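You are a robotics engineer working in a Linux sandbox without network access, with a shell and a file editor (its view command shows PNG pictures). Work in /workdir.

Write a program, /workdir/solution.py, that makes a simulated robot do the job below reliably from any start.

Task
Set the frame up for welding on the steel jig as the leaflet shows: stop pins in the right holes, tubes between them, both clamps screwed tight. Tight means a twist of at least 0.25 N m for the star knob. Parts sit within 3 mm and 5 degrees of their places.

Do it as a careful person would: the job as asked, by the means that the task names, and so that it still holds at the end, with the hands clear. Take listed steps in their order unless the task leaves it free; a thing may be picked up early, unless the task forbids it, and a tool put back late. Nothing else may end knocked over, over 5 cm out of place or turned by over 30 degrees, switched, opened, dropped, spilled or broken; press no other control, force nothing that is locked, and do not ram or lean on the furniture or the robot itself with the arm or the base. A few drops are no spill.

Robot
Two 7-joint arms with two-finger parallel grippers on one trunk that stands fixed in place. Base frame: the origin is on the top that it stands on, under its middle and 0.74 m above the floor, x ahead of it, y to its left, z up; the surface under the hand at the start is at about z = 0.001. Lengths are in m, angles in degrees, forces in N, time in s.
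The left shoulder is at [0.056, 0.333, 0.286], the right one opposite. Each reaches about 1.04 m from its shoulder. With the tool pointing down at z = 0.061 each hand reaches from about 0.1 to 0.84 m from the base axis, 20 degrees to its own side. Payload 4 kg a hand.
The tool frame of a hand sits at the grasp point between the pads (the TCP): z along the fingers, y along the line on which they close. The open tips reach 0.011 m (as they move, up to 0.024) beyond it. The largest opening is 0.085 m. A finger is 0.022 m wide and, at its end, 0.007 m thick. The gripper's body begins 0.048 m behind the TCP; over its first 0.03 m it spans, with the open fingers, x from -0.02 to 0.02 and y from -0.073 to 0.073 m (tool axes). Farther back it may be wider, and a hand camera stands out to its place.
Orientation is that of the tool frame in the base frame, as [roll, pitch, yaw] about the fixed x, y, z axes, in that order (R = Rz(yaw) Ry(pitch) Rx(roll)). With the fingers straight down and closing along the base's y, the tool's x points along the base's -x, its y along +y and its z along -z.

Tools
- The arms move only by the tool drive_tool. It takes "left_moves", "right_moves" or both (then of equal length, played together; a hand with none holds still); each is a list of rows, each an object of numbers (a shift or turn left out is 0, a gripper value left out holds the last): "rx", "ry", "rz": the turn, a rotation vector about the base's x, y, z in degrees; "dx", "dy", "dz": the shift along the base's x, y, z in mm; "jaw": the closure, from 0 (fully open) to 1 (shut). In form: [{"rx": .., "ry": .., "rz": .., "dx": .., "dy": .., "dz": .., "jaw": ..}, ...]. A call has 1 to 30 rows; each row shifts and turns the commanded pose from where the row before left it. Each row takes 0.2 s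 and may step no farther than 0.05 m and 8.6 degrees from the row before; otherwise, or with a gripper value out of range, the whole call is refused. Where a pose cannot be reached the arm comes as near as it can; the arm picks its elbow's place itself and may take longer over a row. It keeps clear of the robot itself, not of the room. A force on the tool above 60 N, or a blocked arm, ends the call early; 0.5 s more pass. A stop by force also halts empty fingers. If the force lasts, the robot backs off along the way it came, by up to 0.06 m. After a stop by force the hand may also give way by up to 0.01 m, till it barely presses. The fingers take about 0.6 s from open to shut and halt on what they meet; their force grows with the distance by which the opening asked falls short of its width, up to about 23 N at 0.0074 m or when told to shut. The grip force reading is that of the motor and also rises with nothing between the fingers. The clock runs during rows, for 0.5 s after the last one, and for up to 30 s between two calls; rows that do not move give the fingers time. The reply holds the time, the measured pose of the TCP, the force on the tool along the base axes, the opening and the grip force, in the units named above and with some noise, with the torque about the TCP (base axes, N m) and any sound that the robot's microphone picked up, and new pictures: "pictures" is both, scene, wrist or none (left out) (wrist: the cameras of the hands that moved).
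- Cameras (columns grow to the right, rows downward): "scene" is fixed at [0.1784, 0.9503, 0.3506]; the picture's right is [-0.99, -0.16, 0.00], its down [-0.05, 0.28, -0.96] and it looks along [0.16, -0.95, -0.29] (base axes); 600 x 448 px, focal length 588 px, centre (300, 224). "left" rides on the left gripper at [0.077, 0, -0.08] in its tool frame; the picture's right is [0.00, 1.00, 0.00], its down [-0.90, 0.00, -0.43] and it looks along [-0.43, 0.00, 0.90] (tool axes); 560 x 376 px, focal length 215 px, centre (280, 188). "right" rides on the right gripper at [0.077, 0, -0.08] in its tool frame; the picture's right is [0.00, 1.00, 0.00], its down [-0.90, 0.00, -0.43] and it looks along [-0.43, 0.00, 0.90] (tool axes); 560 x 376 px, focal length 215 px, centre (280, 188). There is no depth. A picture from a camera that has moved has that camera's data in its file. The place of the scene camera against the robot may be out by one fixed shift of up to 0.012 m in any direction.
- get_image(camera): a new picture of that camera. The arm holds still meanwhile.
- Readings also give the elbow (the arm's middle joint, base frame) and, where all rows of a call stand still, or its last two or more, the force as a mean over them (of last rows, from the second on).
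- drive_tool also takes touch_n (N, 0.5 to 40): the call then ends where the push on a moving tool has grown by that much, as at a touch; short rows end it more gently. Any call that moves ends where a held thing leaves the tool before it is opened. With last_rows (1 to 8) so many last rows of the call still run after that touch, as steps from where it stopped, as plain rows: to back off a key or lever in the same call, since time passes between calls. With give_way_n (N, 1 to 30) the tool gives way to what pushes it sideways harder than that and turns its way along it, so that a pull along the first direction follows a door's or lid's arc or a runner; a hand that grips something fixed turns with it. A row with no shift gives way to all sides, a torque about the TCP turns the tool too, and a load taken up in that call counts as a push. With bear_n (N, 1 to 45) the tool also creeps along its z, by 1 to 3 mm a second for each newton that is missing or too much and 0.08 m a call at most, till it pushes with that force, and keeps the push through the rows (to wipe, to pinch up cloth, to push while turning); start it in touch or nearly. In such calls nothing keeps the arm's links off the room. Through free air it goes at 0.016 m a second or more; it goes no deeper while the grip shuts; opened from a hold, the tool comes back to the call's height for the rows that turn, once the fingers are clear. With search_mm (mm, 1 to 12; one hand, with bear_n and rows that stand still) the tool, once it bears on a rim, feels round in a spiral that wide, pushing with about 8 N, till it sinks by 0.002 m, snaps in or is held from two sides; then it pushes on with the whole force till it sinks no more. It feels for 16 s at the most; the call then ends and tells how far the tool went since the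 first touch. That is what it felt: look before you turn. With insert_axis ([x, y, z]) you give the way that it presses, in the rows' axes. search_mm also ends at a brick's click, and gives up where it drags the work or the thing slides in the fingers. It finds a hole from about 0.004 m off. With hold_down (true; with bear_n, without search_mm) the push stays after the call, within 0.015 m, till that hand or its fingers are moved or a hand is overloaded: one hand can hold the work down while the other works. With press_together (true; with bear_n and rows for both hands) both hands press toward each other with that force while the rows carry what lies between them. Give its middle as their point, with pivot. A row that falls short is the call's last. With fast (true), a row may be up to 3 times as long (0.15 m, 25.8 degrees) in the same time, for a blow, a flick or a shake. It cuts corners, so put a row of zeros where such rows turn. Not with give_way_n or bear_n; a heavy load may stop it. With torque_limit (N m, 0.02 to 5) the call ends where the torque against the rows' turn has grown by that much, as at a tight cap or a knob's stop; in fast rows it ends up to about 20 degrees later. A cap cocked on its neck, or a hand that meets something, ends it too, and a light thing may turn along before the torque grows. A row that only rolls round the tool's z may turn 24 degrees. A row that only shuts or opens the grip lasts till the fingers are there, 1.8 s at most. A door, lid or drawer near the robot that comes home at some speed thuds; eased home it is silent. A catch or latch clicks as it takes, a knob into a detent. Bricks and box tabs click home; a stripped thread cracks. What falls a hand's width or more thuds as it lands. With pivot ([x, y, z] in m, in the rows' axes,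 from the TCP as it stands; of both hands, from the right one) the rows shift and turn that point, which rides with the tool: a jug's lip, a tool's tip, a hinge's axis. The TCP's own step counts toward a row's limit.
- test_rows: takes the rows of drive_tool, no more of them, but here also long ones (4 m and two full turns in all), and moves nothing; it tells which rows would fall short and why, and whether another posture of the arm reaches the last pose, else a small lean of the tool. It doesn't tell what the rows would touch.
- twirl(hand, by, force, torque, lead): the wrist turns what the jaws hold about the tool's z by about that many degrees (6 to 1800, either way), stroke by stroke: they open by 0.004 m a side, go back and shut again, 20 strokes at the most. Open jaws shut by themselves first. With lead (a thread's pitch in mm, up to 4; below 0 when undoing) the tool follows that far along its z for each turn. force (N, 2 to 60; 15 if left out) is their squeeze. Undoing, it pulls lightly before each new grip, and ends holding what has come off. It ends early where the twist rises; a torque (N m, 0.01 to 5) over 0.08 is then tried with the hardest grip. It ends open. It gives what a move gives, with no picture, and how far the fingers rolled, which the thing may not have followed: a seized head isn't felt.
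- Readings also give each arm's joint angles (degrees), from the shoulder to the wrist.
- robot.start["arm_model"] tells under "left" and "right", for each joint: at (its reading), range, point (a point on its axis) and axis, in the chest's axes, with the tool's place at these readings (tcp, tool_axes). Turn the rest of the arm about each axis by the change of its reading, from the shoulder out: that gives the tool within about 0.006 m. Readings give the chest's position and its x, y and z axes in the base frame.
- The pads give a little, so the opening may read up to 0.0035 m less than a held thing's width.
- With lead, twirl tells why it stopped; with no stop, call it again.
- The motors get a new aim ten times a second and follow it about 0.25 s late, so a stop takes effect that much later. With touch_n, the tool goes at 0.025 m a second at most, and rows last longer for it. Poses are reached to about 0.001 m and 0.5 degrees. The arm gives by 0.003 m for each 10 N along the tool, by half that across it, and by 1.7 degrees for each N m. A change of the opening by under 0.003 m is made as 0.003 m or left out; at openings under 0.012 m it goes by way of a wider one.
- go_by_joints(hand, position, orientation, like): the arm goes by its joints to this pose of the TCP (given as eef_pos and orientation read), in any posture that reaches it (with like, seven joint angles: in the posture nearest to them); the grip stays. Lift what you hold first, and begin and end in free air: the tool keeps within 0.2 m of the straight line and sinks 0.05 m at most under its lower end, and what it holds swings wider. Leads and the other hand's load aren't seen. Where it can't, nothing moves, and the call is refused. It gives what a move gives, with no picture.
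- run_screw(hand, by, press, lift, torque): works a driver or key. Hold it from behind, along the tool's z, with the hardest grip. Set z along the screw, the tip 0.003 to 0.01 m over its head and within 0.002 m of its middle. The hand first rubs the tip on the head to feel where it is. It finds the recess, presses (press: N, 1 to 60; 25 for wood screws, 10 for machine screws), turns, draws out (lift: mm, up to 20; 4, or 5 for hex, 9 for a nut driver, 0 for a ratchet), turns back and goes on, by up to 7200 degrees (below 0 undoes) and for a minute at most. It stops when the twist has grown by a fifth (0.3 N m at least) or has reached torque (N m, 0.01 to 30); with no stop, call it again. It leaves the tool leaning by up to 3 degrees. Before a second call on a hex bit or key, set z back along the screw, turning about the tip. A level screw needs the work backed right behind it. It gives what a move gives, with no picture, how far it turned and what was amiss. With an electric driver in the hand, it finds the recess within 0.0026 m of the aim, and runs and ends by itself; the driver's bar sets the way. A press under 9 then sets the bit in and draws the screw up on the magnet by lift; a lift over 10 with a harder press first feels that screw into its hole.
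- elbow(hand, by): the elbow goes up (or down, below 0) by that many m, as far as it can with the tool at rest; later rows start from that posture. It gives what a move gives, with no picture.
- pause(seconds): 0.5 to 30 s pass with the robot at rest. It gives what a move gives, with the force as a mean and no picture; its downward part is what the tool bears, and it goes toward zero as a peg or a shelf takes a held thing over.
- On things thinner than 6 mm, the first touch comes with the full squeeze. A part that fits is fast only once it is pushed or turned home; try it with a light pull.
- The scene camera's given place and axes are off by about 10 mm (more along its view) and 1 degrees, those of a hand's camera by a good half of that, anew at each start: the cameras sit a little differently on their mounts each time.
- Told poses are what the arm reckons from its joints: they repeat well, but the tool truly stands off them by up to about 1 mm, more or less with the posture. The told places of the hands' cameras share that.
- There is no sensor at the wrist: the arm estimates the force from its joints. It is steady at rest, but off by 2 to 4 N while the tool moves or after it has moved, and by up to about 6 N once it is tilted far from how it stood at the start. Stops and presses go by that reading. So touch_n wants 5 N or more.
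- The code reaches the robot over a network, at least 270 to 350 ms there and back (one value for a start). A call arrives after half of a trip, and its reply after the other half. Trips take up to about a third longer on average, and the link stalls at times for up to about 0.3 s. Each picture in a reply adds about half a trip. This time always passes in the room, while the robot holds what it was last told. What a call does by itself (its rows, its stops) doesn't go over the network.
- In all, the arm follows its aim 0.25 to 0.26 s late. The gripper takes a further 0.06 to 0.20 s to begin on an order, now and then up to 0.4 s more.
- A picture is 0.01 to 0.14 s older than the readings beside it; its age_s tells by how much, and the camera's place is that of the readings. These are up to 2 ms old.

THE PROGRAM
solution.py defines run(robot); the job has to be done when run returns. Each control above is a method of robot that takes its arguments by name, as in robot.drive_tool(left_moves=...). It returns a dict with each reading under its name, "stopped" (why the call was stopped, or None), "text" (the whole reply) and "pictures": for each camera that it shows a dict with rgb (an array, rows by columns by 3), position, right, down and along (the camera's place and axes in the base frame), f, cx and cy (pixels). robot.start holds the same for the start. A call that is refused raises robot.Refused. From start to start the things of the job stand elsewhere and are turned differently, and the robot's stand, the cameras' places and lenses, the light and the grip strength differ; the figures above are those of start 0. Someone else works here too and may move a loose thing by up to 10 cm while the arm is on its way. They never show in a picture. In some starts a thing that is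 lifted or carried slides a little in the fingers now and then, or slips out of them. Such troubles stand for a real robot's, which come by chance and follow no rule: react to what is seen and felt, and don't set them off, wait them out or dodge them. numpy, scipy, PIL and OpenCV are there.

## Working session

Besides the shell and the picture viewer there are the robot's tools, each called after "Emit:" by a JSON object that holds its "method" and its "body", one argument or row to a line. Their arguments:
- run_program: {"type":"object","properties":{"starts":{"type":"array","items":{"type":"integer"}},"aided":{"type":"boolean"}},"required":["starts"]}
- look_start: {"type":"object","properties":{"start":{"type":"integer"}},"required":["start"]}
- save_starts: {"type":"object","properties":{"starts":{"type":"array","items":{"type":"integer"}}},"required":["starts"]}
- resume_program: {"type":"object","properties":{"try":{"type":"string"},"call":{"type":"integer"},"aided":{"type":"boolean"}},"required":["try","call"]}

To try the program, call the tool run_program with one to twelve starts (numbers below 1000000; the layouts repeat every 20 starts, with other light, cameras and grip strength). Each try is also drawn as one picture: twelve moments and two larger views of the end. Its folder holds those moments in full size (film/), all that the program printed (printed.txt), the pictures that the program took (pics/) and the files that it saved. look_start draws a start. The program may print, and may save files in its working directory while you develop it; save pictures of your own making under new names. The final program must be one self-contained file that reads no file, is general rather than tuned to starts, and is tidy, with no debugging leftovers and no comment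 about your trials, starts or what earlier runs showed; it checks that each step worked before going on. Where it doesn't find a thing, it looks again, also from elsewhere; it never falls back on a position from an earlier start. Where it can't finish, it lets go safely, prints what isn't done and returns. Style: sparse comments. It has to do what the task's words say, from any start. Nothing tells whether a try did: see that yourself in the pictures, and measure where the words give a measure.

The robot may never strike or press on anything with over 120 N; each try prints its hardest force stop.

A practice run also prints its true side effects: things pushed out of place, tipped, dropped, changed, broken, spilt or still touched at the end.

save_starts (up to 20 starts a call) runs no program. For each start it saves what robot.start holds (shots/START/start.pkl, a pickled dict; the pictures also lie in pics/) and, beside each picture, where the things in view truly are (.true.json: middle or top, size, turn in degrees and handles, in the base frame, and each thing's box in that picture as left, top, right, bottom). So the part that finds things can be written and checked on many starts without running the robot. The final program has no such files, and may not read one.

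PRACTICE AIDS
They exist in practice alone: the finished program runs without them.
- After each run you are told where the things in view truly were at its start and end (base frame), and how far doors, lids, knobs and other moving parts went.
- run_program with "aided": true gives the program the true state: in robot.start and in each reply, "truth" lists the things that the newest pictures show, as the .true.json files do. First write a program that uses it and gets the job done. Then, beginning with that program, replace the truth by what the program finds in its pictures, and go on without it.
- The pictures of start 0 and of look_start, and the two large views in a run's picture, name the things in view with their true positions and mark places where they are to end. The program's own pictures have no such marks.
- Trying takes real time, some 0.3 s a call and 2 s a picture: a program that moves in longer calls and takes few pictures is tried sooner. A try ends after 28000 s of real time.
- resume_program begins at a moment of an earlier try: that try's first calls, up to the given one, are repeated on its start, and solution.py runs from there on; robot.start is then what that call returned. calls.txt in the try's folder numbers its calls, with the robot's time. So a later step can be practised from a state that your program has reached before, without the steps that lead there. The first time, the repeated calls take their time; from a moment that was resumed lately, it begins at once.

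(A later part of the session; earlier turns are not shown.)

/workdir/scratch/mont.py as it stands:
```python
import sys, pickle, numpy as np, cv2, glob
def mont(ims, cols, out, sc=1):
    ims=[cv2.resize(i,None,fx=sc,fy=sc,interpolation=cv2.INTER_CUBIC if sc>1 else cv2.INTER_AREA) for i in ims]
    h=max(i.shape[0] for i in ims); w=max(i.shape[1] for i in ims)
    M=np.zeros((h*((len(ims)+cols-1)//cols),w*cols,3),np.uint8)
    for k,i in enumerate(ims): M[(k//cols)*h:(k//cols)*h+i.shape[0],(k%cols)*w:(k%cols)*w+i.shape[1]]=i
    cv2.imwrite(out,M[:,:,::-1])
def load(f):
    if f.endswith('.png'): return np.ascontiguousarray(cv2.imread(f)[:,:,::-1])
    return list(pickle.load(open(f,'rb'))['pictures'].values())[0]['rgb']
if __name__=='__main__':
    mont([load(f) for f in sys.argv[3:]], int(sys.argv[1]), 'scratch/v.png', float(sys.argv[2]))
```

View /workdir/scratch/v.png

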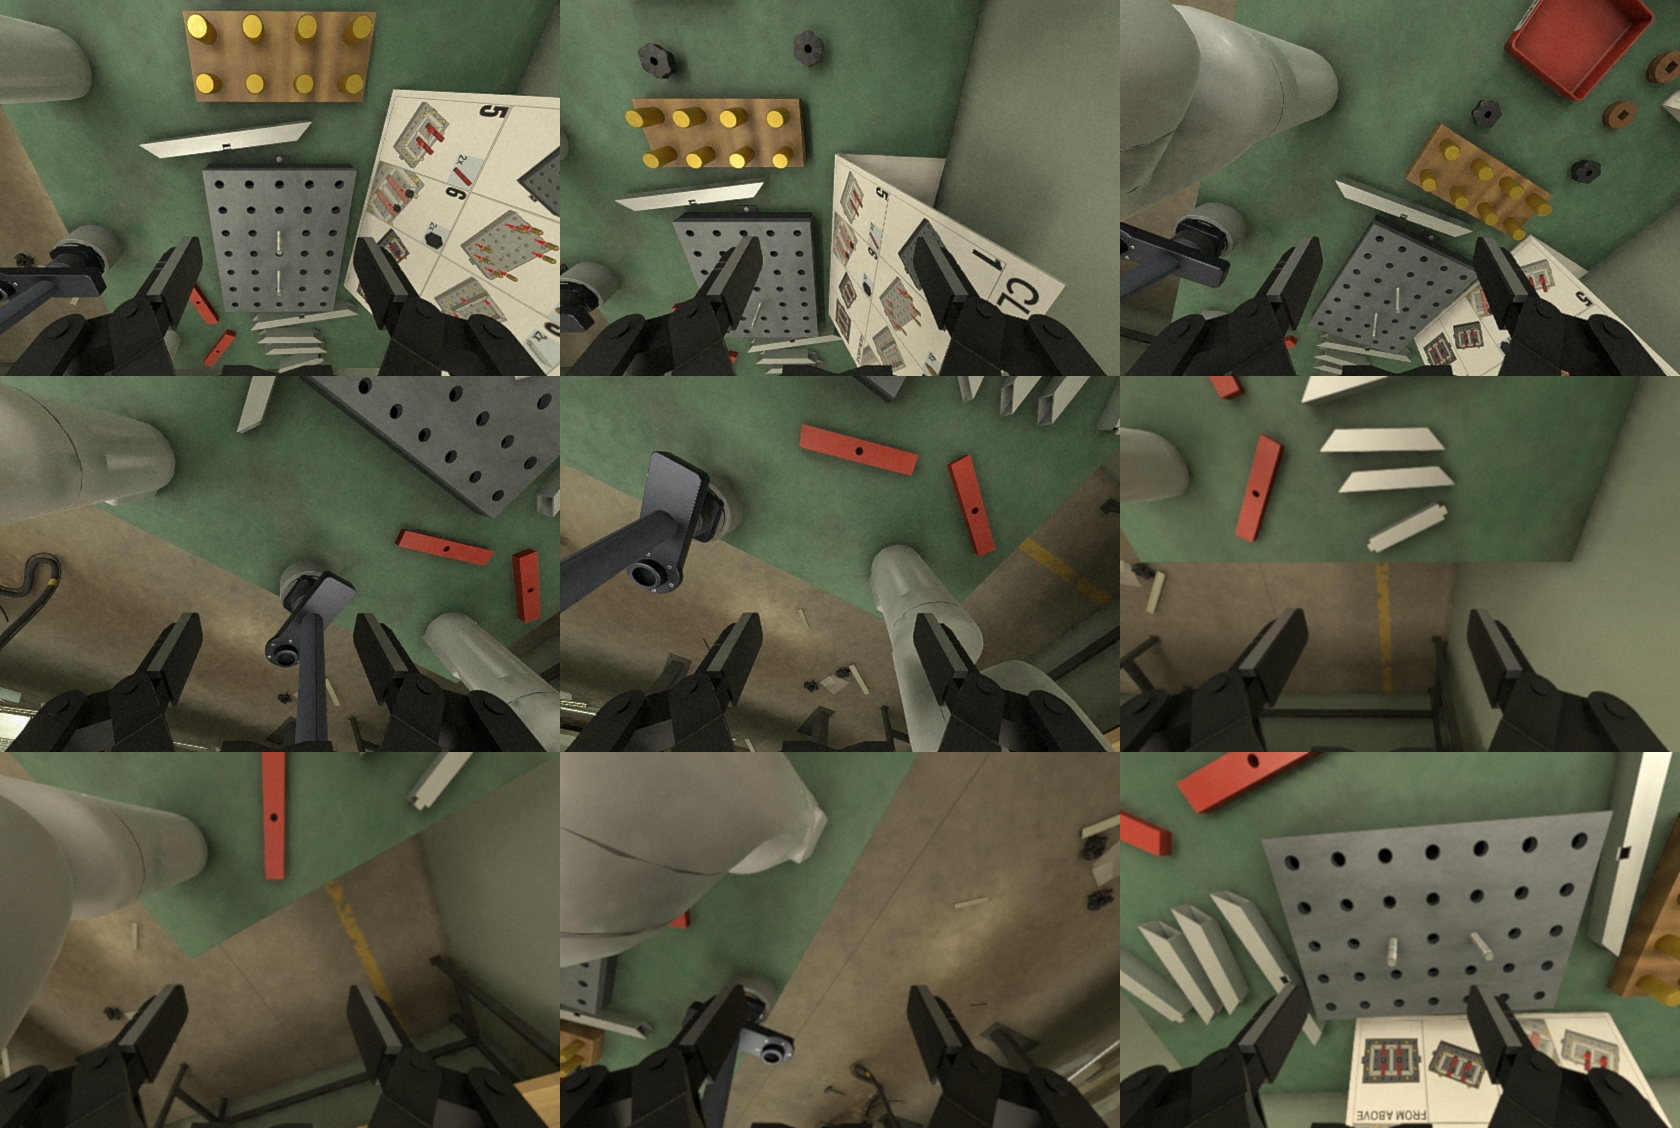

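```bash
cd /workdir && head -c 5000 scratch/layouts.txt; python3 - <<'E'
import pickle
d=pickle.load(open('shots/0/start.pkl','rb'))
print(d['arm_model'])
E
```

```text
0 [0.439, 0.3216, 0.2832] [0.3756, -0.0185, 0.3817] [-179.9, 0.2, -179.9] [-180.0, 0.0, -179.9] [0.0002, -0.0001, 0.2858] [215.0, 215.0, 588.0] [0.1784 0.9503 0.3506]
     clamp bar (0.187, -0.166, 0.008) [0.168, 0.028, 0.015] 108.0 0
     clamp bar (0.21, -0.37, 0.008) [0.168, 0.028, 0.015] -120.0 0
     cross tube (0.442, -0.425, 0.013) [0.025, 0.138, 0.025] -62.0 0
     long tube (0.296, 0.225, 0.013) [0.272, 0.025, 0.025] -172.0 0
     long tube (0.438, -0.215, 0.013) [0.272, 0.025, 0.025] 13.0 0
     short tube (0.409, -0.299, 0.013) [0.172, 0.025, 0.025] 1.0 0
     short tube (0.427, -0.349, 0.013) [0.172, 0.025, 0.025] 3.0 0
     star knob (0.518, 0.448, 0.014) [0.041, 0.041, 0.027] 143.0 0
     stop pin (0.288, 0.306, 0.035) [0.025, 0.025, 0.058] -90.0 0
     stop pin (0.288, 0.364, 0.035) [0.025, 0.025, 0.058] -90.0 0
     stop pin (0.35, 0.306, 0.035) [0.025, 0.025, 0.058] -90.0 0
     stop pin (0.35, 0.364, 0.035) [0.025, 0.025, 0.058] -90.0 0
     stop pin (0.412, 0.306, 0.035) [0.025, 0.025, 0.058] -90.0 0
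     stop pin (0.412, 0.364, 0.035) [0.025, 0.025, 0.058] -90.0 0
     stop pin (0.474, 0.306, 0.035) [0.025, 0.025, 0.058] -90.0 0
     stop pin (0.474, 0.364, 0.035) [0.025, 0.025, 0.058] -90.0 0
1 [0.3678, 0.4518, 0.3453] [0.3719, 0.0573, 0.2535] [180.0, 0.0, 179.9] [180.0, 0.0, -179.9] [0.0, -0.0001, 0.2858] [215.0, 215.0, 615.4] [-0.2719  1.2668  0.5026]
     clamp bar (0.142, -0.143, 0.008) [0.168, 0.028, 0.015] 8.0 0
     clamp bar (0.247, -0.314, 0.008) [0.168, 0.028, 0.015] 30.0 0
     cross tube (0.495, -0.312, 0.013) [0.025, 0.138, 0.025] 79.0 0
     long tube (0.389, -0.125, 0.013) [0.272, 0.025, 0.025] 1.0 0
     long tube (0.395, 0.331, 0.013) [0.272, 0.025, 0.025] 180.0 0
     short tube (0.446, -0.253, 0.013) [0.172, 0.025, 0.025] -3.0 0
     short tube (0.471, -0.197, 0.013) [0.172, 0.025, 0.025] -1.0 0
     star knob (0.49, 0.565, 0.014) [0.041, 0.041, 0.027] -48.0 0
     stop pin (0.288, 0.406, 0.035) [0.025, 0.025, 0.058] -90.0 0
     stop pin (0.288, 0.464, 0.035) [0.025, 0.025, 0.058] -90.0 0
     stop pin (0.35, 0.406, 0.035) [0.025, 0.025, 0.058] -90.0 0
     stop pin (0.35, 0.464, 0.035) [0.025, 0.025, 0.058] -90.0 0
     stop pin (0.412, 0.406, 0.035) [0.025, 0.025, 0.058] -90.0 0
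     stop pin (0.412, 0.464, 0.035) [0.025, 0.025, 0.058] -90.0 0
     stop pin (0.474, 0.406, 0.035) [0.025, 0.025, 0.058] -90.0 0
     stop pin (0.474, 0.464, 0.035) [0.025, 0.025, 0.058] -90.0 0
2 [0.422, 0.1823, 0.2955] [0.4343, -0.1495, 0.3417] [180.0, 0.0, 179.9] [-180.0, 0.0, -180.0] [-0.0001, 0.0, 0.2859] [215.0, 215.0, 534.2] [-0.0413 -0.979   0.4015]
     clamp bar (0.204, -0.43, 0.008) [0.168, 0.028, 0.015] 89.0 0
     clamp bar (0.274, -0.469, 0.008) [0.168, 0.028, 0.015] 74.0 0
     cross tube (0.534, -0.519, 0.013) [0.025, 0.138, 0.025] -92.0 0
     long tube (0.369, -0.316, 0.013) [0.272, 0.025, 0.025] 0.0 0
     long tube (0.386, 0.141, 0.013) [0.272, 0.025, 0.025] -177.0 0
     short tube (0.434, -0.444, 0.013) [0.172, 0.025, 0.025] 8.0 0
     short tube (0.506, -0.383, 0.013) [0.172, 0.025, 0.025] 1.0 0
     star knob (0.563, 0.232, 0.014) [0.041, 0.041, 0.027] -41.0 0
     stop pin (0.288, 0.206, 0.035) [0.025, 0.025, 0.058] -90.0 0
     stop pin (0.288, 0.264, 0.035) [0.025, 0.025, 0.058] -90.0 0
     stop pin (0.35, 0.206, 0.035) [0.025, 0.025, 0.058] -90.0 0
     stop pin (0.35, 0.264, 0.035) [0.025, 0.025, 0.058] -90.0 0
     stop pin (0.412, 0.206, 0.035) [0.025, 0.025, 0.058] -90.0 0
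     stop pin (0.412, 0.264, 0.035) [0.025, 0.025, 0.058] -90.0 0
     stop pin (0.474, 0.206, 0.035) [0.025, 0.025, 0.058] -90.0 0
     stop pin (0.474, 0.264, 0.035) [0.025, 0.025, 0.058] -90.0 0
3 [0.4272, 0.3364, 0.2824] [0.5364, -0.0863, 0.2782] [180.0, 0.0, 180.0] [180.0, 0.0, 180.0] [0.0001, -0.0, 0.2858] [215.0, 215.0, 615.4] [-0.519   1.3259  0.6835]
     clamp bar (0.115, -0.048, 0.008) [0.168, 0.028, 0.015] -72.0 0
     clamp bar (0.245, -0.326, 0.008) [0.168, 0.028, 0.015] 3.0 0
     cross tube (0.462, -0.444, 0.013) [0.025, 0.138, 0.025] -104.0 0
     long tube (0.376, -0.231, 0.013) [0.272, 0.025, 0.025] -4.0 0
     long tube (0.403, 0.239, 0.013) [0.272, 0.025, 0.025] 178.0 0
     short tube (0.454, -0.288, 0.013) [0.172, 0.025, 0.025] 4.0 0
     short tube (0.502, -0.35, 0.013) [0.172, 0.025, 0.025] -4.0 0
     star knob (0.64, 0.346, 0.014) [0.041, 0.041, 0.027] -122.0 0
     stop pin (0.288, 0.306, 0.035) [0.025, 0.025, 0.058] -90.0 0
     stop pin (0.288, 0.364, 0.035) [0.025, 0.025, 0.058] -90.0 0
     stop pin (0.35, 0.306, 0.035) [0.025, 0.025, 0.058] -90.0 0
     stop pin (0.35, 0.364, 0.035) [0.025, 0.025, 0.058] -90.0 0
     stop pin (0.412, 0.306, 0.035) [0.025, 0.025, 0.058] -90.0 0
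     stop pin (0.412, 0.364, 0.035) [0.025, 0.025, 0.058] -90.0 0
     stop pin (0.474, 0.306, 0.035) [0.025, 0.025, 0.058] -90.0 0
     stop pin (0.474, 0.364, 0.035) [0.025, 0.025, 0.058] -90.0 0
4 [0.3904, 0.2442, 0.3158] [0.3549, -0.1244, 0.3725] [180.0, 0.3, -179.5] [-179.9, 0{'left': {'at': [-51.41, 36.71, -87.54, 96.81, 37.06, 82.88, 139.21], 'range': [[-175.0, 175.0], [-126.0, 126.0], [-175.0, 175.0], [2.0, 145.0], [-175.0, 175.0], [-117.0, 117.0], [-175.0, 175.0]], 'point': [[0.06, 0.33, -0.1283], [0.0558, 0.3334, 0.0], [0.1293, 0.4356, 0.1687], [0.2047, 0.5298, 0.3412], [0.3586, 0.3906, 0.3198], [0.4382, 0.3219, 0.3071], [0.4386, 0.3216, 0.1396]], 'axis': [[0.0, 0.0, -1.0], [-0.7817, 0.6237, 0.0], [0.3728, 0.4672, 0.8017], [0.466, 0.6528, -0.5972], [0.7525, -0.6475, -0.1206], [0.6524, 0.7579, 0.0014], [0.0034, -0.0011, -1.0]], 'slides': [False, False, False, False, False, False, False], 'tcp': [0.4391, 0.3214, -0.0024], 'tool_axes': [[-1.0, -0.0012, -0.0034], [-0.0012, 1.0, -0.0011], [0.0034, -0.0011, -1.0]]}, 'right': {'at': [44.43, 17.88, 0.0, 71.2, 0.0, 90.94, 135.6], 'range': [[-175.0, 175.0], [-126.0, 126.0], [-175.0, 175.0], [2.0, 145.0], [-175.0, 175.0], [-117.0, 117.0], [-175.0, 175.0]], 'point': [[0.06, -0.33, -0.1283], [0.0638, -0.3338, 0.0], [0.1144, -0.2932, 0.2002], [0.156, -0.2434, 0.4005], [0.3004, -0.0929, 0.4038], [0.3759, -0.0187, 0.4055], [0.3757, -0.0186, 0.238]], 'axis': [[0.0, 0.0, 1.0], [-0.7001, 0.7141, 0.0], [-0.2193, -0.215, -0.9517], [-0.7, 0.7141, 0.0], [-0.714, -0.6999, -0.0159], [-0.7, 0.7141, -0.0001], [0.0003, 0.0004, 1.0]], 'slides': [False, False, False, False, False, False, False], 'tcp': [0.3757, -0.0187, 0.096], 'tool_axes': [[-1.0, -0.0005, 0.0003], [-0.0005, 1.0, -0.0004], [-0.0003, -0.0004, -1.0]]}}
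```

```bash
cd /workdir && ls runs/005_start0/ runs/006_start0 runs/004_start0 | tr '\n' ' '; python3 scratch/mont.py 4 0.8 $(ls runs/006_start0/p*.pkl | grep -v printed | head -16)
```

```text
runs/004_start0: calls.txt film film.png p001_jaw0.5.pkl p002_jaw0.7.pkl p003_jaw1.0.pkl p004_cal.pkl p005_cal.pkl p006_cal.pkl p007_cal.pkl p008_cal.pkl p009_cal.pkl p010_cal.pkl p011_cal.pkl p012_cal.pkl p013_tubes.pkl p014_tubes.pkl p015_tubes.pkl p016_cross.pkl p017_bar.pkl p018_pins.pkl p019_knob.pkl p020_cal.pkl p021_cal.pkl p022_cal.pkl p023_cal.pkl p024_cal.pkl p025_cal.pkl p026_cal.pkl p027_cal.pkl p028_cal.pkl pics printed.txt solution.py  runs/005_start0/: calls.txt film film.png p001_cal.pkl p002_cal.pkl p003_cal.pkl p004_cal.pkl p005_cal.pkl p006_cal.pkl p007_cal.pkl p008_cal.pkl p009_cal.pkl p010_pinpre.pkl p011_pinover.pkl p012_pinin.pkl p013_pinpre.pkl p014_pinover.pkl p015_pinin.pkl p016_pinpre.pkl p017_pinover.pkl p018_pinin.pkl p019_tubepre.pkl p020_tubeup.pkl p021_tubeover.pkl p022_tubein.pkl p023_tubeleft.pkl p024_tubeup.pkl p025_tubeturn.pkl pics printed.txt solution.py  runs/006_start0: calls.txt film film.png p001_crossheld.pkl p002_crossover.pkl p003_crossin.pkl p004_crossleft.pkl p005_barheld.pkl p006_barover.pkl p007_barin.pkl p008_knobpre.pkl p009_knobheld.pkl p010_knobover.pkl p011_knobon.pkl p012_twirl.pkl p013_twirl.pkl p014_twirl.pkl p015_twirl.pkl pics printed.txt solution.py 
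```

View /workdir/scratch/v.png

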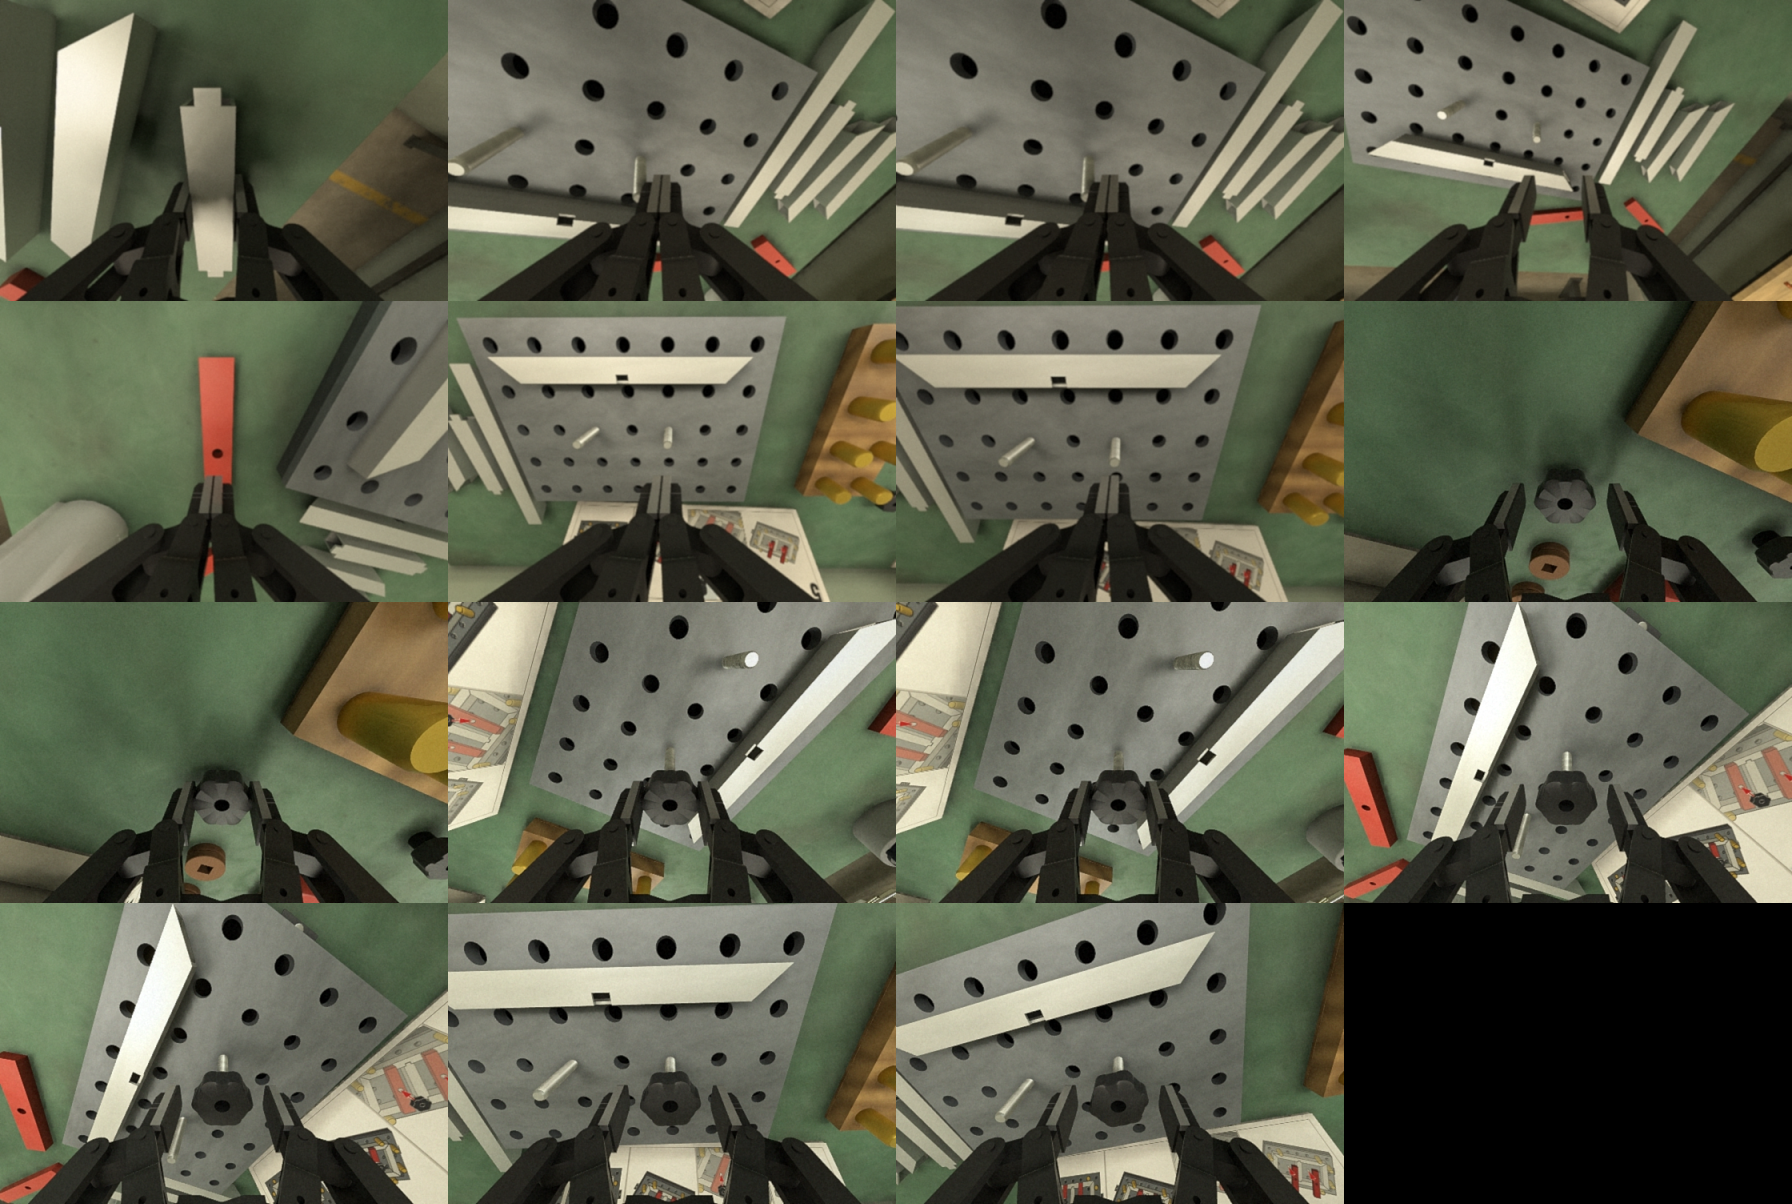

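```bash
cd /workdir && cut -c1-260 runs/006_start0/printed.txt | head -60; tail -60 runs/006_start0/solution.py | cut -c1-200; cat runs/006_start0/calls.txt | tr '\n' ';' | cut -c1-1500
```

```text
jaw left [0.2959, 0.2252, 0.0266] err [-0.1  0.2  0.6] [ 0.1 -0.2 -0.2] F [0.1, -0.3, 0.0] T [0.1, -0.04, 0.0] gap 0.0253 22.7 t 9.0 
down left [0.3074, 0.0049, 0.0618] err [ 0.9 -0.1  5.8] [ 0.1 -0.   0. ] F [-0.4, 1.4, 3.6] T [0.14, -0.01, 0.1] gap 0.0248 22.7 t 18.1 ["stopped in row 5 (left hand): the force on the tool changed by as much as was asked; the commanded pose now lies on the ro
jaw left [0.3074, 0.0048, 0.0617] err [ 0.  -0.1 -0.1] [0. 0. 0.] F [-0.4, 1.3, 2.2] T [-0.08, -0.05, 0.12] gap 0.0348 0.0 t 19.7 
jaw right [0.4378, -0.2148, 0.0264] err [-0.2  0.2  0.4] [-0.2 -0.3  0.1] F [1.8, 0.7, -1.5] T [-0.12, 0.41, 0.14] gap 0.0248 22.3 t 32.0 
down right [0.4554, 0.0051, 0.0589] err [-0.1  0.1  2.9] [-0.   0.   0.1] F [-0.1, -0.7, 3.8] T [0.0, 0.25, 0.19] gap 0.0 14.8 t 45.8 
jaw right [0.4553, 0.005, 0.0588] err [-0.2  0.   2.8] [-0.1 -0.   0.1] F [1.5, 0.8, -2.0] T [-0.01, 0.19, 0.16] gap 0.0348 0.1 t 47.9 
jaw right [0.4427, -0.4246, 0.0257] err [ 0.7  0.4 -0.3] [ 0.3 -0.1  0. ] F [2.7, 0.8, -1.7] T [-0.19, 0.47, 0.18] gap 0.0253 22.7 t 56.6 
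go right [0.3913, -0.0547, 0.1048] err [ 10.3 -59.7  14.8] [-9.8  0.1  5. ] F [2.2, -0.6, 1.6] T [-0.4, 0.4, 0.06] gap 0.0 18.3 t 63.8 ['stops so far: 1', 'stopped in row 9 (right hand): the arm was blocked (hand on something outside); the commanded pose is no
go right [0.3912, -0.0548, 0.105] err [ 10.2 -59.8  50. ] [ 0.5 -0.  -0.3] F [2.6, -1.2, 1.4] T [-0.33, 0.49, 0.02] gap 0.0 18.2 t 65.8 ['stops so far: 1', "stopped in row 3 (right hand): the force on the tool changed by as much as was asked; the commanded pos
jaw right [0.3915, -0.0551, 0.1051] err [ 0.3 -0.3  0.1] [-0.1 -0.   0. ] F [2.4, 0.9, 0.5] T [-0.35, 0.39, 0.09] gap 0.0352 0.1 t 67.8 ['stops so far: 1']
go right [0.1877, -0.1666, 0.0901] err [ 0.7 -0.6 64.1] [-0.2  0.3  0.2] F [2.6, 1.9, -1.1] T [-0.24, 0.37, 0.26] gap 0.0447 0.0 t 77.4 ['right hand out of reach, approached as far as the arm can: row 2 (row 2: joint 4 at its end (1 is at the shoulder); short 
jaw right [0.1877, -0.1668, 0.09] err [ 0.7 -0.8 64. ] [ 0.1  0.3 -0.2] F [2.0, 1.1, -2.0] T [-0.12, 0.34, 0.25] gap 0.0 16.0 t 79.0 ['stops so far: 1']
go right [0.3816, 0.054, 0.182] err [ 0.6 -1.  64. ] [-0.1 -0.1 -0.1] F [1.8, 2.4, -1.7] T [-0.45, 0.26, 0.16] gap 0.0 16.2 t 87.3 ['stops so far: 1']
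go right [0.3813, 0.0536, 0.1434] err [ 0.3 -1.4 63.4] [-0.2 -0.1 -0. ] F [1.6, 1.2, -1.2] T [-0.27, 0.36, 0.23] gap 0.0 16.9 t 90.9 ['stops so far: 1']
jaw right [0.3818, 0.0536, 0.144] err [ 0.8 -1.4 64. ] [-0.1 -0.1 -0. ] F [1.5, 0.8, -1.0] T [-0.22, 0.34, 0.18] gap 0.04 0.1 t 92.9 ['stops so far: 1']
go left [0.5182, 0.4487, 0.0338] err [0.2 0.7 0.8] [-0.  -0.2  0.2] F [0.3, -0.6, 1.3] T [0.15, 0.22, -0.06] gap 0.0607 0.1 t 103.1 ['stops so far: 1']
jaw left [0.5181, 0.4485, 0.0337] err [0.1 0.5 0.7] [-0.  -0.2  0.2] F [0.2, -0.8, 1.5] T [0.16, 0.21, -0.06] gap 0.0408 22.8 t 105.7 ['stops so far: 1']
go left [0.3803, 0.0551, 0.1252] err [-0.7  0.1  0.2] [-0.  -0.1  0.2] F [-0.1, -0.2, 0.0] T [0.12, -0.07, 0.08] gap 0.0408 22.5 t 112.9 ['stops so far: 1']
go left [0.3817, 0.0549, 0.1177] err [ 0.7 -0.1 12.7] [ 0.  -0.2  0.2] F [0.8, -0.7, 2.3] T [0.04, 0.08, 0.14] gap 0.0405 22.4 t 115.5 ['stops so far: 1', "stopped in row 5 (left hand): the force on the tool changed by as much as was asked; the commanded pose 
twirl left [0.3816, 0.0546, 0.1149] err [-0.1 -0.3 -2.8] [   0.5   -0.8 -179.9] F [-1.0, 0.6, 0.2] T [-0.04, -0.17, -0.02] gap 0.0605 0.1 t 166.5 ['stops so far: 1', 'fingers rolled: 720.0', 'strokes: 5']
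[1.2, 47.2, -64.0, 106.0, 49.5, 59.7, 153.9] ['stopped', 'text', 'clock', 'chest position', 'chest axes', 'stops so far', 'fingers rolled', 'strokes', 'pictures']
twirl left [0.3817, 0.0544, 0.1123] err [ 0.  -0.5 -5.4] [5.000e-01 1.000e-01 1.798e+02] F [-1.2, 0.0, 0.0] T [-0.02, -0.16, 0.03] gap 0.0605 0.1 t 227.2 ['stops so far: 1', 'fingers rolled: 720.0', 'strokes: 5']
[1.7, 47.7, -63.6, 105.4, 49.1, 60.2, 154.7] ['stopped', 'text', 'clock', 'chest position', 'chest axes', 'stops so far', 'fingers rolled', 'strokes', 'pictures']
twirl left [0.3809, 0.0541, 0.1099] err [-0.8 -0.8 -7.8] [  -0.5    0.9 -122.1] F [-0.4, -1.4, 0.6] T [0.27, 0.0, -0.08] gap 0.0605 0.0 t 295.8 ['stops so far: 1', 'fingers rolled: 685.0', 'strokes: 6', 'stopped: the twist at the wrist rose to the torque asked
[8.5, 40.6, -49.2, 105.3, 37.7, 52.8, 106.6] ['stopped', 'text', 'clock', 'chest position', 'chest axes', 'stops so far', 'fingers rolled', 'strokes', 'pictures']
twirl left [0.3808, 0.0544, 0.1099] err [-0.9 -0.5 -7.8] [  -0.3    0.7 -135.5] F [1.5, 0.4, -0.3] T [0.11, 0.3, -0.09] gap 0.0605 0.1 t 309.0 ['stops so far: 1', 'fingers rolled: 1.0', 'strokes: 2', 'stopped: the twist at the wrist rose to the torque asked fo
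[6.8, 42.0, -52.5, 105.5, 40.6, 54.1, 117.4] ['stopped', 'text', 'clock', 'chest position', 'chest axes', 'stops so far', 'fingers rolled', 'strokes', 'pictures']
['left'] 0.5409, 0.6503]
left joints allow a turn about the tool's z of: [80.0, -360.0]
chest position: [0.0002, -0.0001, 0.2858]
chest axes: [[1.0, 0.0, 0.0], [0.0, 1.0, 0.0], [0.0, 0.0, 1.0]]
stops so far: 1
def down(yaw, lean=0.0):
    return Rot.from_euler('z', yaw, degrees=True) * Rot.from_euler('y', -lean, degrees=True) * Rot.from_euler('xyz', [180, 0, 180], degrees=True)
N = [0]
class Arm:
    def __init__(s, robot, h):
        s.r = robot; s.h = h; s.last = robot.start; s.sync()
    def meas(s):
        return np.array(s.last[s.h+'_eef_pos']), Rot.from_euler('xyz', s.last[s.h+'_orientation'], degrees=True)
    def sync(s): s.p, s.q = s.meas()
    def show(s, tag):
        L = s.last; h = s.h; p, q = s.meas()
        extra = [l for l in L['text'].split('\n') if not l.startswith(('left_', 'right_', 'chest', 'clock', 'right joints', 'left joints'))]
        print(tag, h, L[h+'_eef_pos'], 'err', np.round((p-s.p)*1000, 1), np.round((q*s.q.inv()).as_rotvec(degrees=True), 1), 'F', L[h+'_wrist_force'], 'T', L[h+'_torque'], 'gap', L[h+'_finger_gap'], L
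    def go(s, p, q=None, step=0.04, gap=None, rest=0, tag='go', **kw):
        p = np.array(p, float); q = q or s.q
        d = (p-s.p)*1000; rv = (q*s.q.inv()).as_rotvec(degrees=True)
        n = int(max(1, np.ceil(np.linalg.norm(d)/1000/step), np.ceil(np.linalg.norm(rv)/8)))
        row = dict(zip(('dx', 'dy', 'dz', 'rx', 'ry', 'rz'), (np.r_[d, rv]/n).tolist()))
        if gap is not None: row['jaw'] = 1-gap/0.085
        rows = [dict(row) for _ in range(n)] + [{} for _ in range(rest)]
        s.p, s.q = p, q
        while rows:
            s.last = s.r.drive_tool(**{s.h+'_moves': rows[:30]}, **kw); rows = rows[30:]
            if s.last['stopped']: break
        if tag: s.show(tag)
        if s.last['stopped'] or 'bear_n' in kw: s.sync()
    def by(s, d, **kw): s.go(s.p+d, **kw)
    def jaw(s, gap):
        s.last = s.r.drive_tool(**{s.h+'_moves': [{'jaw': 1-gap/0.085}]}); s.show('jaw')
    def pic(s, tag):
        r = s.r.get_image(camera=s.h); N[0] += 1
        pickle.dump(dict(r, last=dict(s.last)), open(f'p{N[0]:03d}_{tag}.pkl', 'wb'))

def run(robot):
    R, L = Arm(robot, 'right'), Arm(robot, 'left')
    J = np.array([0.381, 0.005, 0])
    def setdown(A, t, z):
        A.go(t+[0, 0, z+0.012], rest=2, tag=None); A.go(t+[0, 0, z-0.005], step=0.004, touch_n=8, tag='down')
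    R.go((0.4, -0.35, 0.25), down(-60), tag=None)
    L.go((0.296, 0.225, 0.13), down(8), gap=0.04, tag=None); L.go((0.296, 0.225, 0.026), rest=2, tag=None); L.jaw(0); L.by([0, 0, 0.11], step=0.02, tag=None)
    t = J+[-0.0745, 0, 0]
    L.go(t+[0, 0, 0.136], down(90), tag=None); setdown(L, t, 0.061); L.jaw(0.035); L.by([0, 0, 0.1], tag=None)
    L.go((0.4, 0.4, 0.2), tag=None)
    R.go((0.438, -0.215, 0.13), down(13), gap=0.04, tag=None); R.go((0.438, -0.215, 0.026), rest=2, tag=None); R.jaw(0); R.by([0, 0, 0.11], step=0.02, tag=None)
    t = J+[0.0745, 0, 0]
    R.go((0.38, -0.2, 0.136), tag=None); R.go(J+[0, 0, 0.136], tag=None); R.go(J+[0, 0, 0.136], down(-90), tag=None); R.go(t+[0, 0, 0.136], tag=None)
    setdown(R, t, 0.061); R.jaw(0.035); R.by([0, 0, 0.1], tag=None)
    R.go((0.442, -0.425, 0.14), down(-152), gap=0.04, tag=None); R.go((0.442, -0.425, 0.026), rest=2, tag=None); R.jaw(0); R.pic('crossheld'); R.by([0, 0, 0.11], step=0.02, tag=None)
    R.go(J+[0, 0, 0.136], down(-180), tag=None); R.go(J+[0, 0, 0.09], rest=2); R.pic('crossover'); R.go(J+[0, 0, 0.055], step=0.004, touch_n=8); R.pic('crossin'); R.jaw(0.033); R.by([0, 0, 0.1], tag=N
    R.go((0.187, -0.166, 0.14), down(-72), gap=0.045, tag=None); R.go((0.187, -0.166, 0.026), rest=2); R.jaw(0); R.pic('barheld'); R.by([0, 0, 0.11], step=0.02, tag=None)
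    t = J+[0, 0.05, 0]
    R.go(t+[0, 0, 0.136], down(0), tag=None); R.go(t+[0, 0, 0.118], rest=2); R.pic('barover'); R.go(t+[0, 0, 0.08], step=0.004, touch_n=8); R.pic('barin'); R.jaw(0.04); R.by([0, 0, 0.1], tag=None)
    R.go((0.35, -0.4, 0.25), down(-60), tag=None)
    L.go((0.518, 0.448, 0.12), down(143-30), gap=0.06, tag=None); L.go((0.518, 0.448, 0.033), rest=2); L.pic('knobpre'); L.jaw(0); L.pic('knobheld'); L.by([0, 0, 0.11], step=0.02, tag=None)
    L.go(t+[0, 0, 0.143], down(120), tag=None); L.go(t+[0, 0, 0.125], rest=2); L.pic('knobover')
    L.go(t+[0, 0, 0.105], step=0.003, touch_n=6); L.pic('knobon')
    for i in range(4):
        L.last = robot.twirl(hand='left', by=720, force=15, torque=0.35, lead=1.25); L.show('twirl'); L.pic('twirl')
        print(L.last['left_joint angles'], [k for k in L.last if not k.startswith(('left_', 'right_'))])
    r = robot.drive_tool(left_moves=[{}], pictures='wrist'); print(list(r['pictures']), r['text'][-200:])
1 3.3 s drive_tool;2 5.5 s drive_tool;3 7.5 s drive_tool;4 9.0 s drive_tool;5 11.1 s drive_tool;6 14.2 s drive_tool;7 16.0 s drive_tool;8 18.1 s drive_tool;9 19.7 s drive_tool;10 21.1 s drive_tool;11 25.0 s drive_tool;12 28.6 s drive_tool;13 30.5 s drive_tool;14 32.0 s drive_tool;15 33.9 s drive_tool;16 35.3 s drive_tool;17 37.4 s drive_tool;18 40.9 s drive_tool;19 42.2 s drive_tool;20 43.8 s drive_tool;21 45.8 s drive_tool;22 47.9 s drive_tool;23 49.4 s drive_tool;24 53.2 s drive_tool;25 55.1 s drive_tool;26 56.6 s drive_tool;27 57.0 s get_image;28 59.3 s drive_tool;29 61.1 s drive_tool;30 63.8 s drive_tool;31 64.2 s get_image;32 65.8 s drive_tool;33 66.3 s get_image;34 67.8 s drive_tool;35 69.4 s drive_tool;36 69.9 s get_image;37 73.5 s drive_tool;38 77.4 s drive_tool;39 79.0 s drive_tool;40 79.4 s get_image;41 81.9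 s drive_tool;42 85.7 s drive_tool;43 87.3 s drive_tool;44 87.8 s get_image;45 90.9 s drive_tool;46 91.3 s get_image;47 92.9 s drive_tool;48 95.2 s drive_tool;49 98.7 s drive_tool;50 100.4 s drive_tool;51 103.1 s drive_tool;52 103.5 s get_image;53 105.7 s drive_tool;54 106.1 s get_image;55 108.4 s drive_tool;56 111.5 s drive_tool;57 112.9 s drive_tool;58 113.3 s get_image;59 115.5 s drive_tool;60 115.8 s get_image;61 166.5 s twirl;62 166.9 s get_image;63 227.2 s twirl;64 227.6 s get_image;65 295.8 s twirl;66 296.2 s get_image;67 309.0 s twirl;68 309.4 s get_image;69 310.7 s drive_tool;
```

```bash
cd /workdir && python3 - <<'E'
import pickle,glob,sys,cv2,numpy as np
sys.path.insert(0,'scratch')
from mont import mont,load
def crop(f,u,v,w=60,g=1):
    im=load(f)[max(v-w,0):v+w,max(u-w,0):u+w]
    im=(255*(im/255.)**g).astype(np.uint8)
    return cv2.resize(im,(420,420),interpolation=cv2.INTER_CUBIC)
mont([crop('runs/006_start0/p008_knobpre.pkl',278,240,50,.55),crop('runs/006_start0/p009_knobheld.pkl',278,250,60,.55),crop('runs/006_start0/p008_knobpre.pkl',510,315,50,.55),crop('runs/006_start0/p012_twirl.pkl',278,240,60,.55),
 crop('runs/006_start0/p001_crossheld.pkl',258,130,50,.8),crop('runs/006_start0/p014_twirl.pkl',190,120,30,.8),crop('runs/005_start0/p011_pinover.pkl',278,250,70,.8),crop('runs/005_start0/p021_tubeover.pkl',278,270,100,.8)],4,'scratch/v.png',1)
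E
```

```text
(no output)
```

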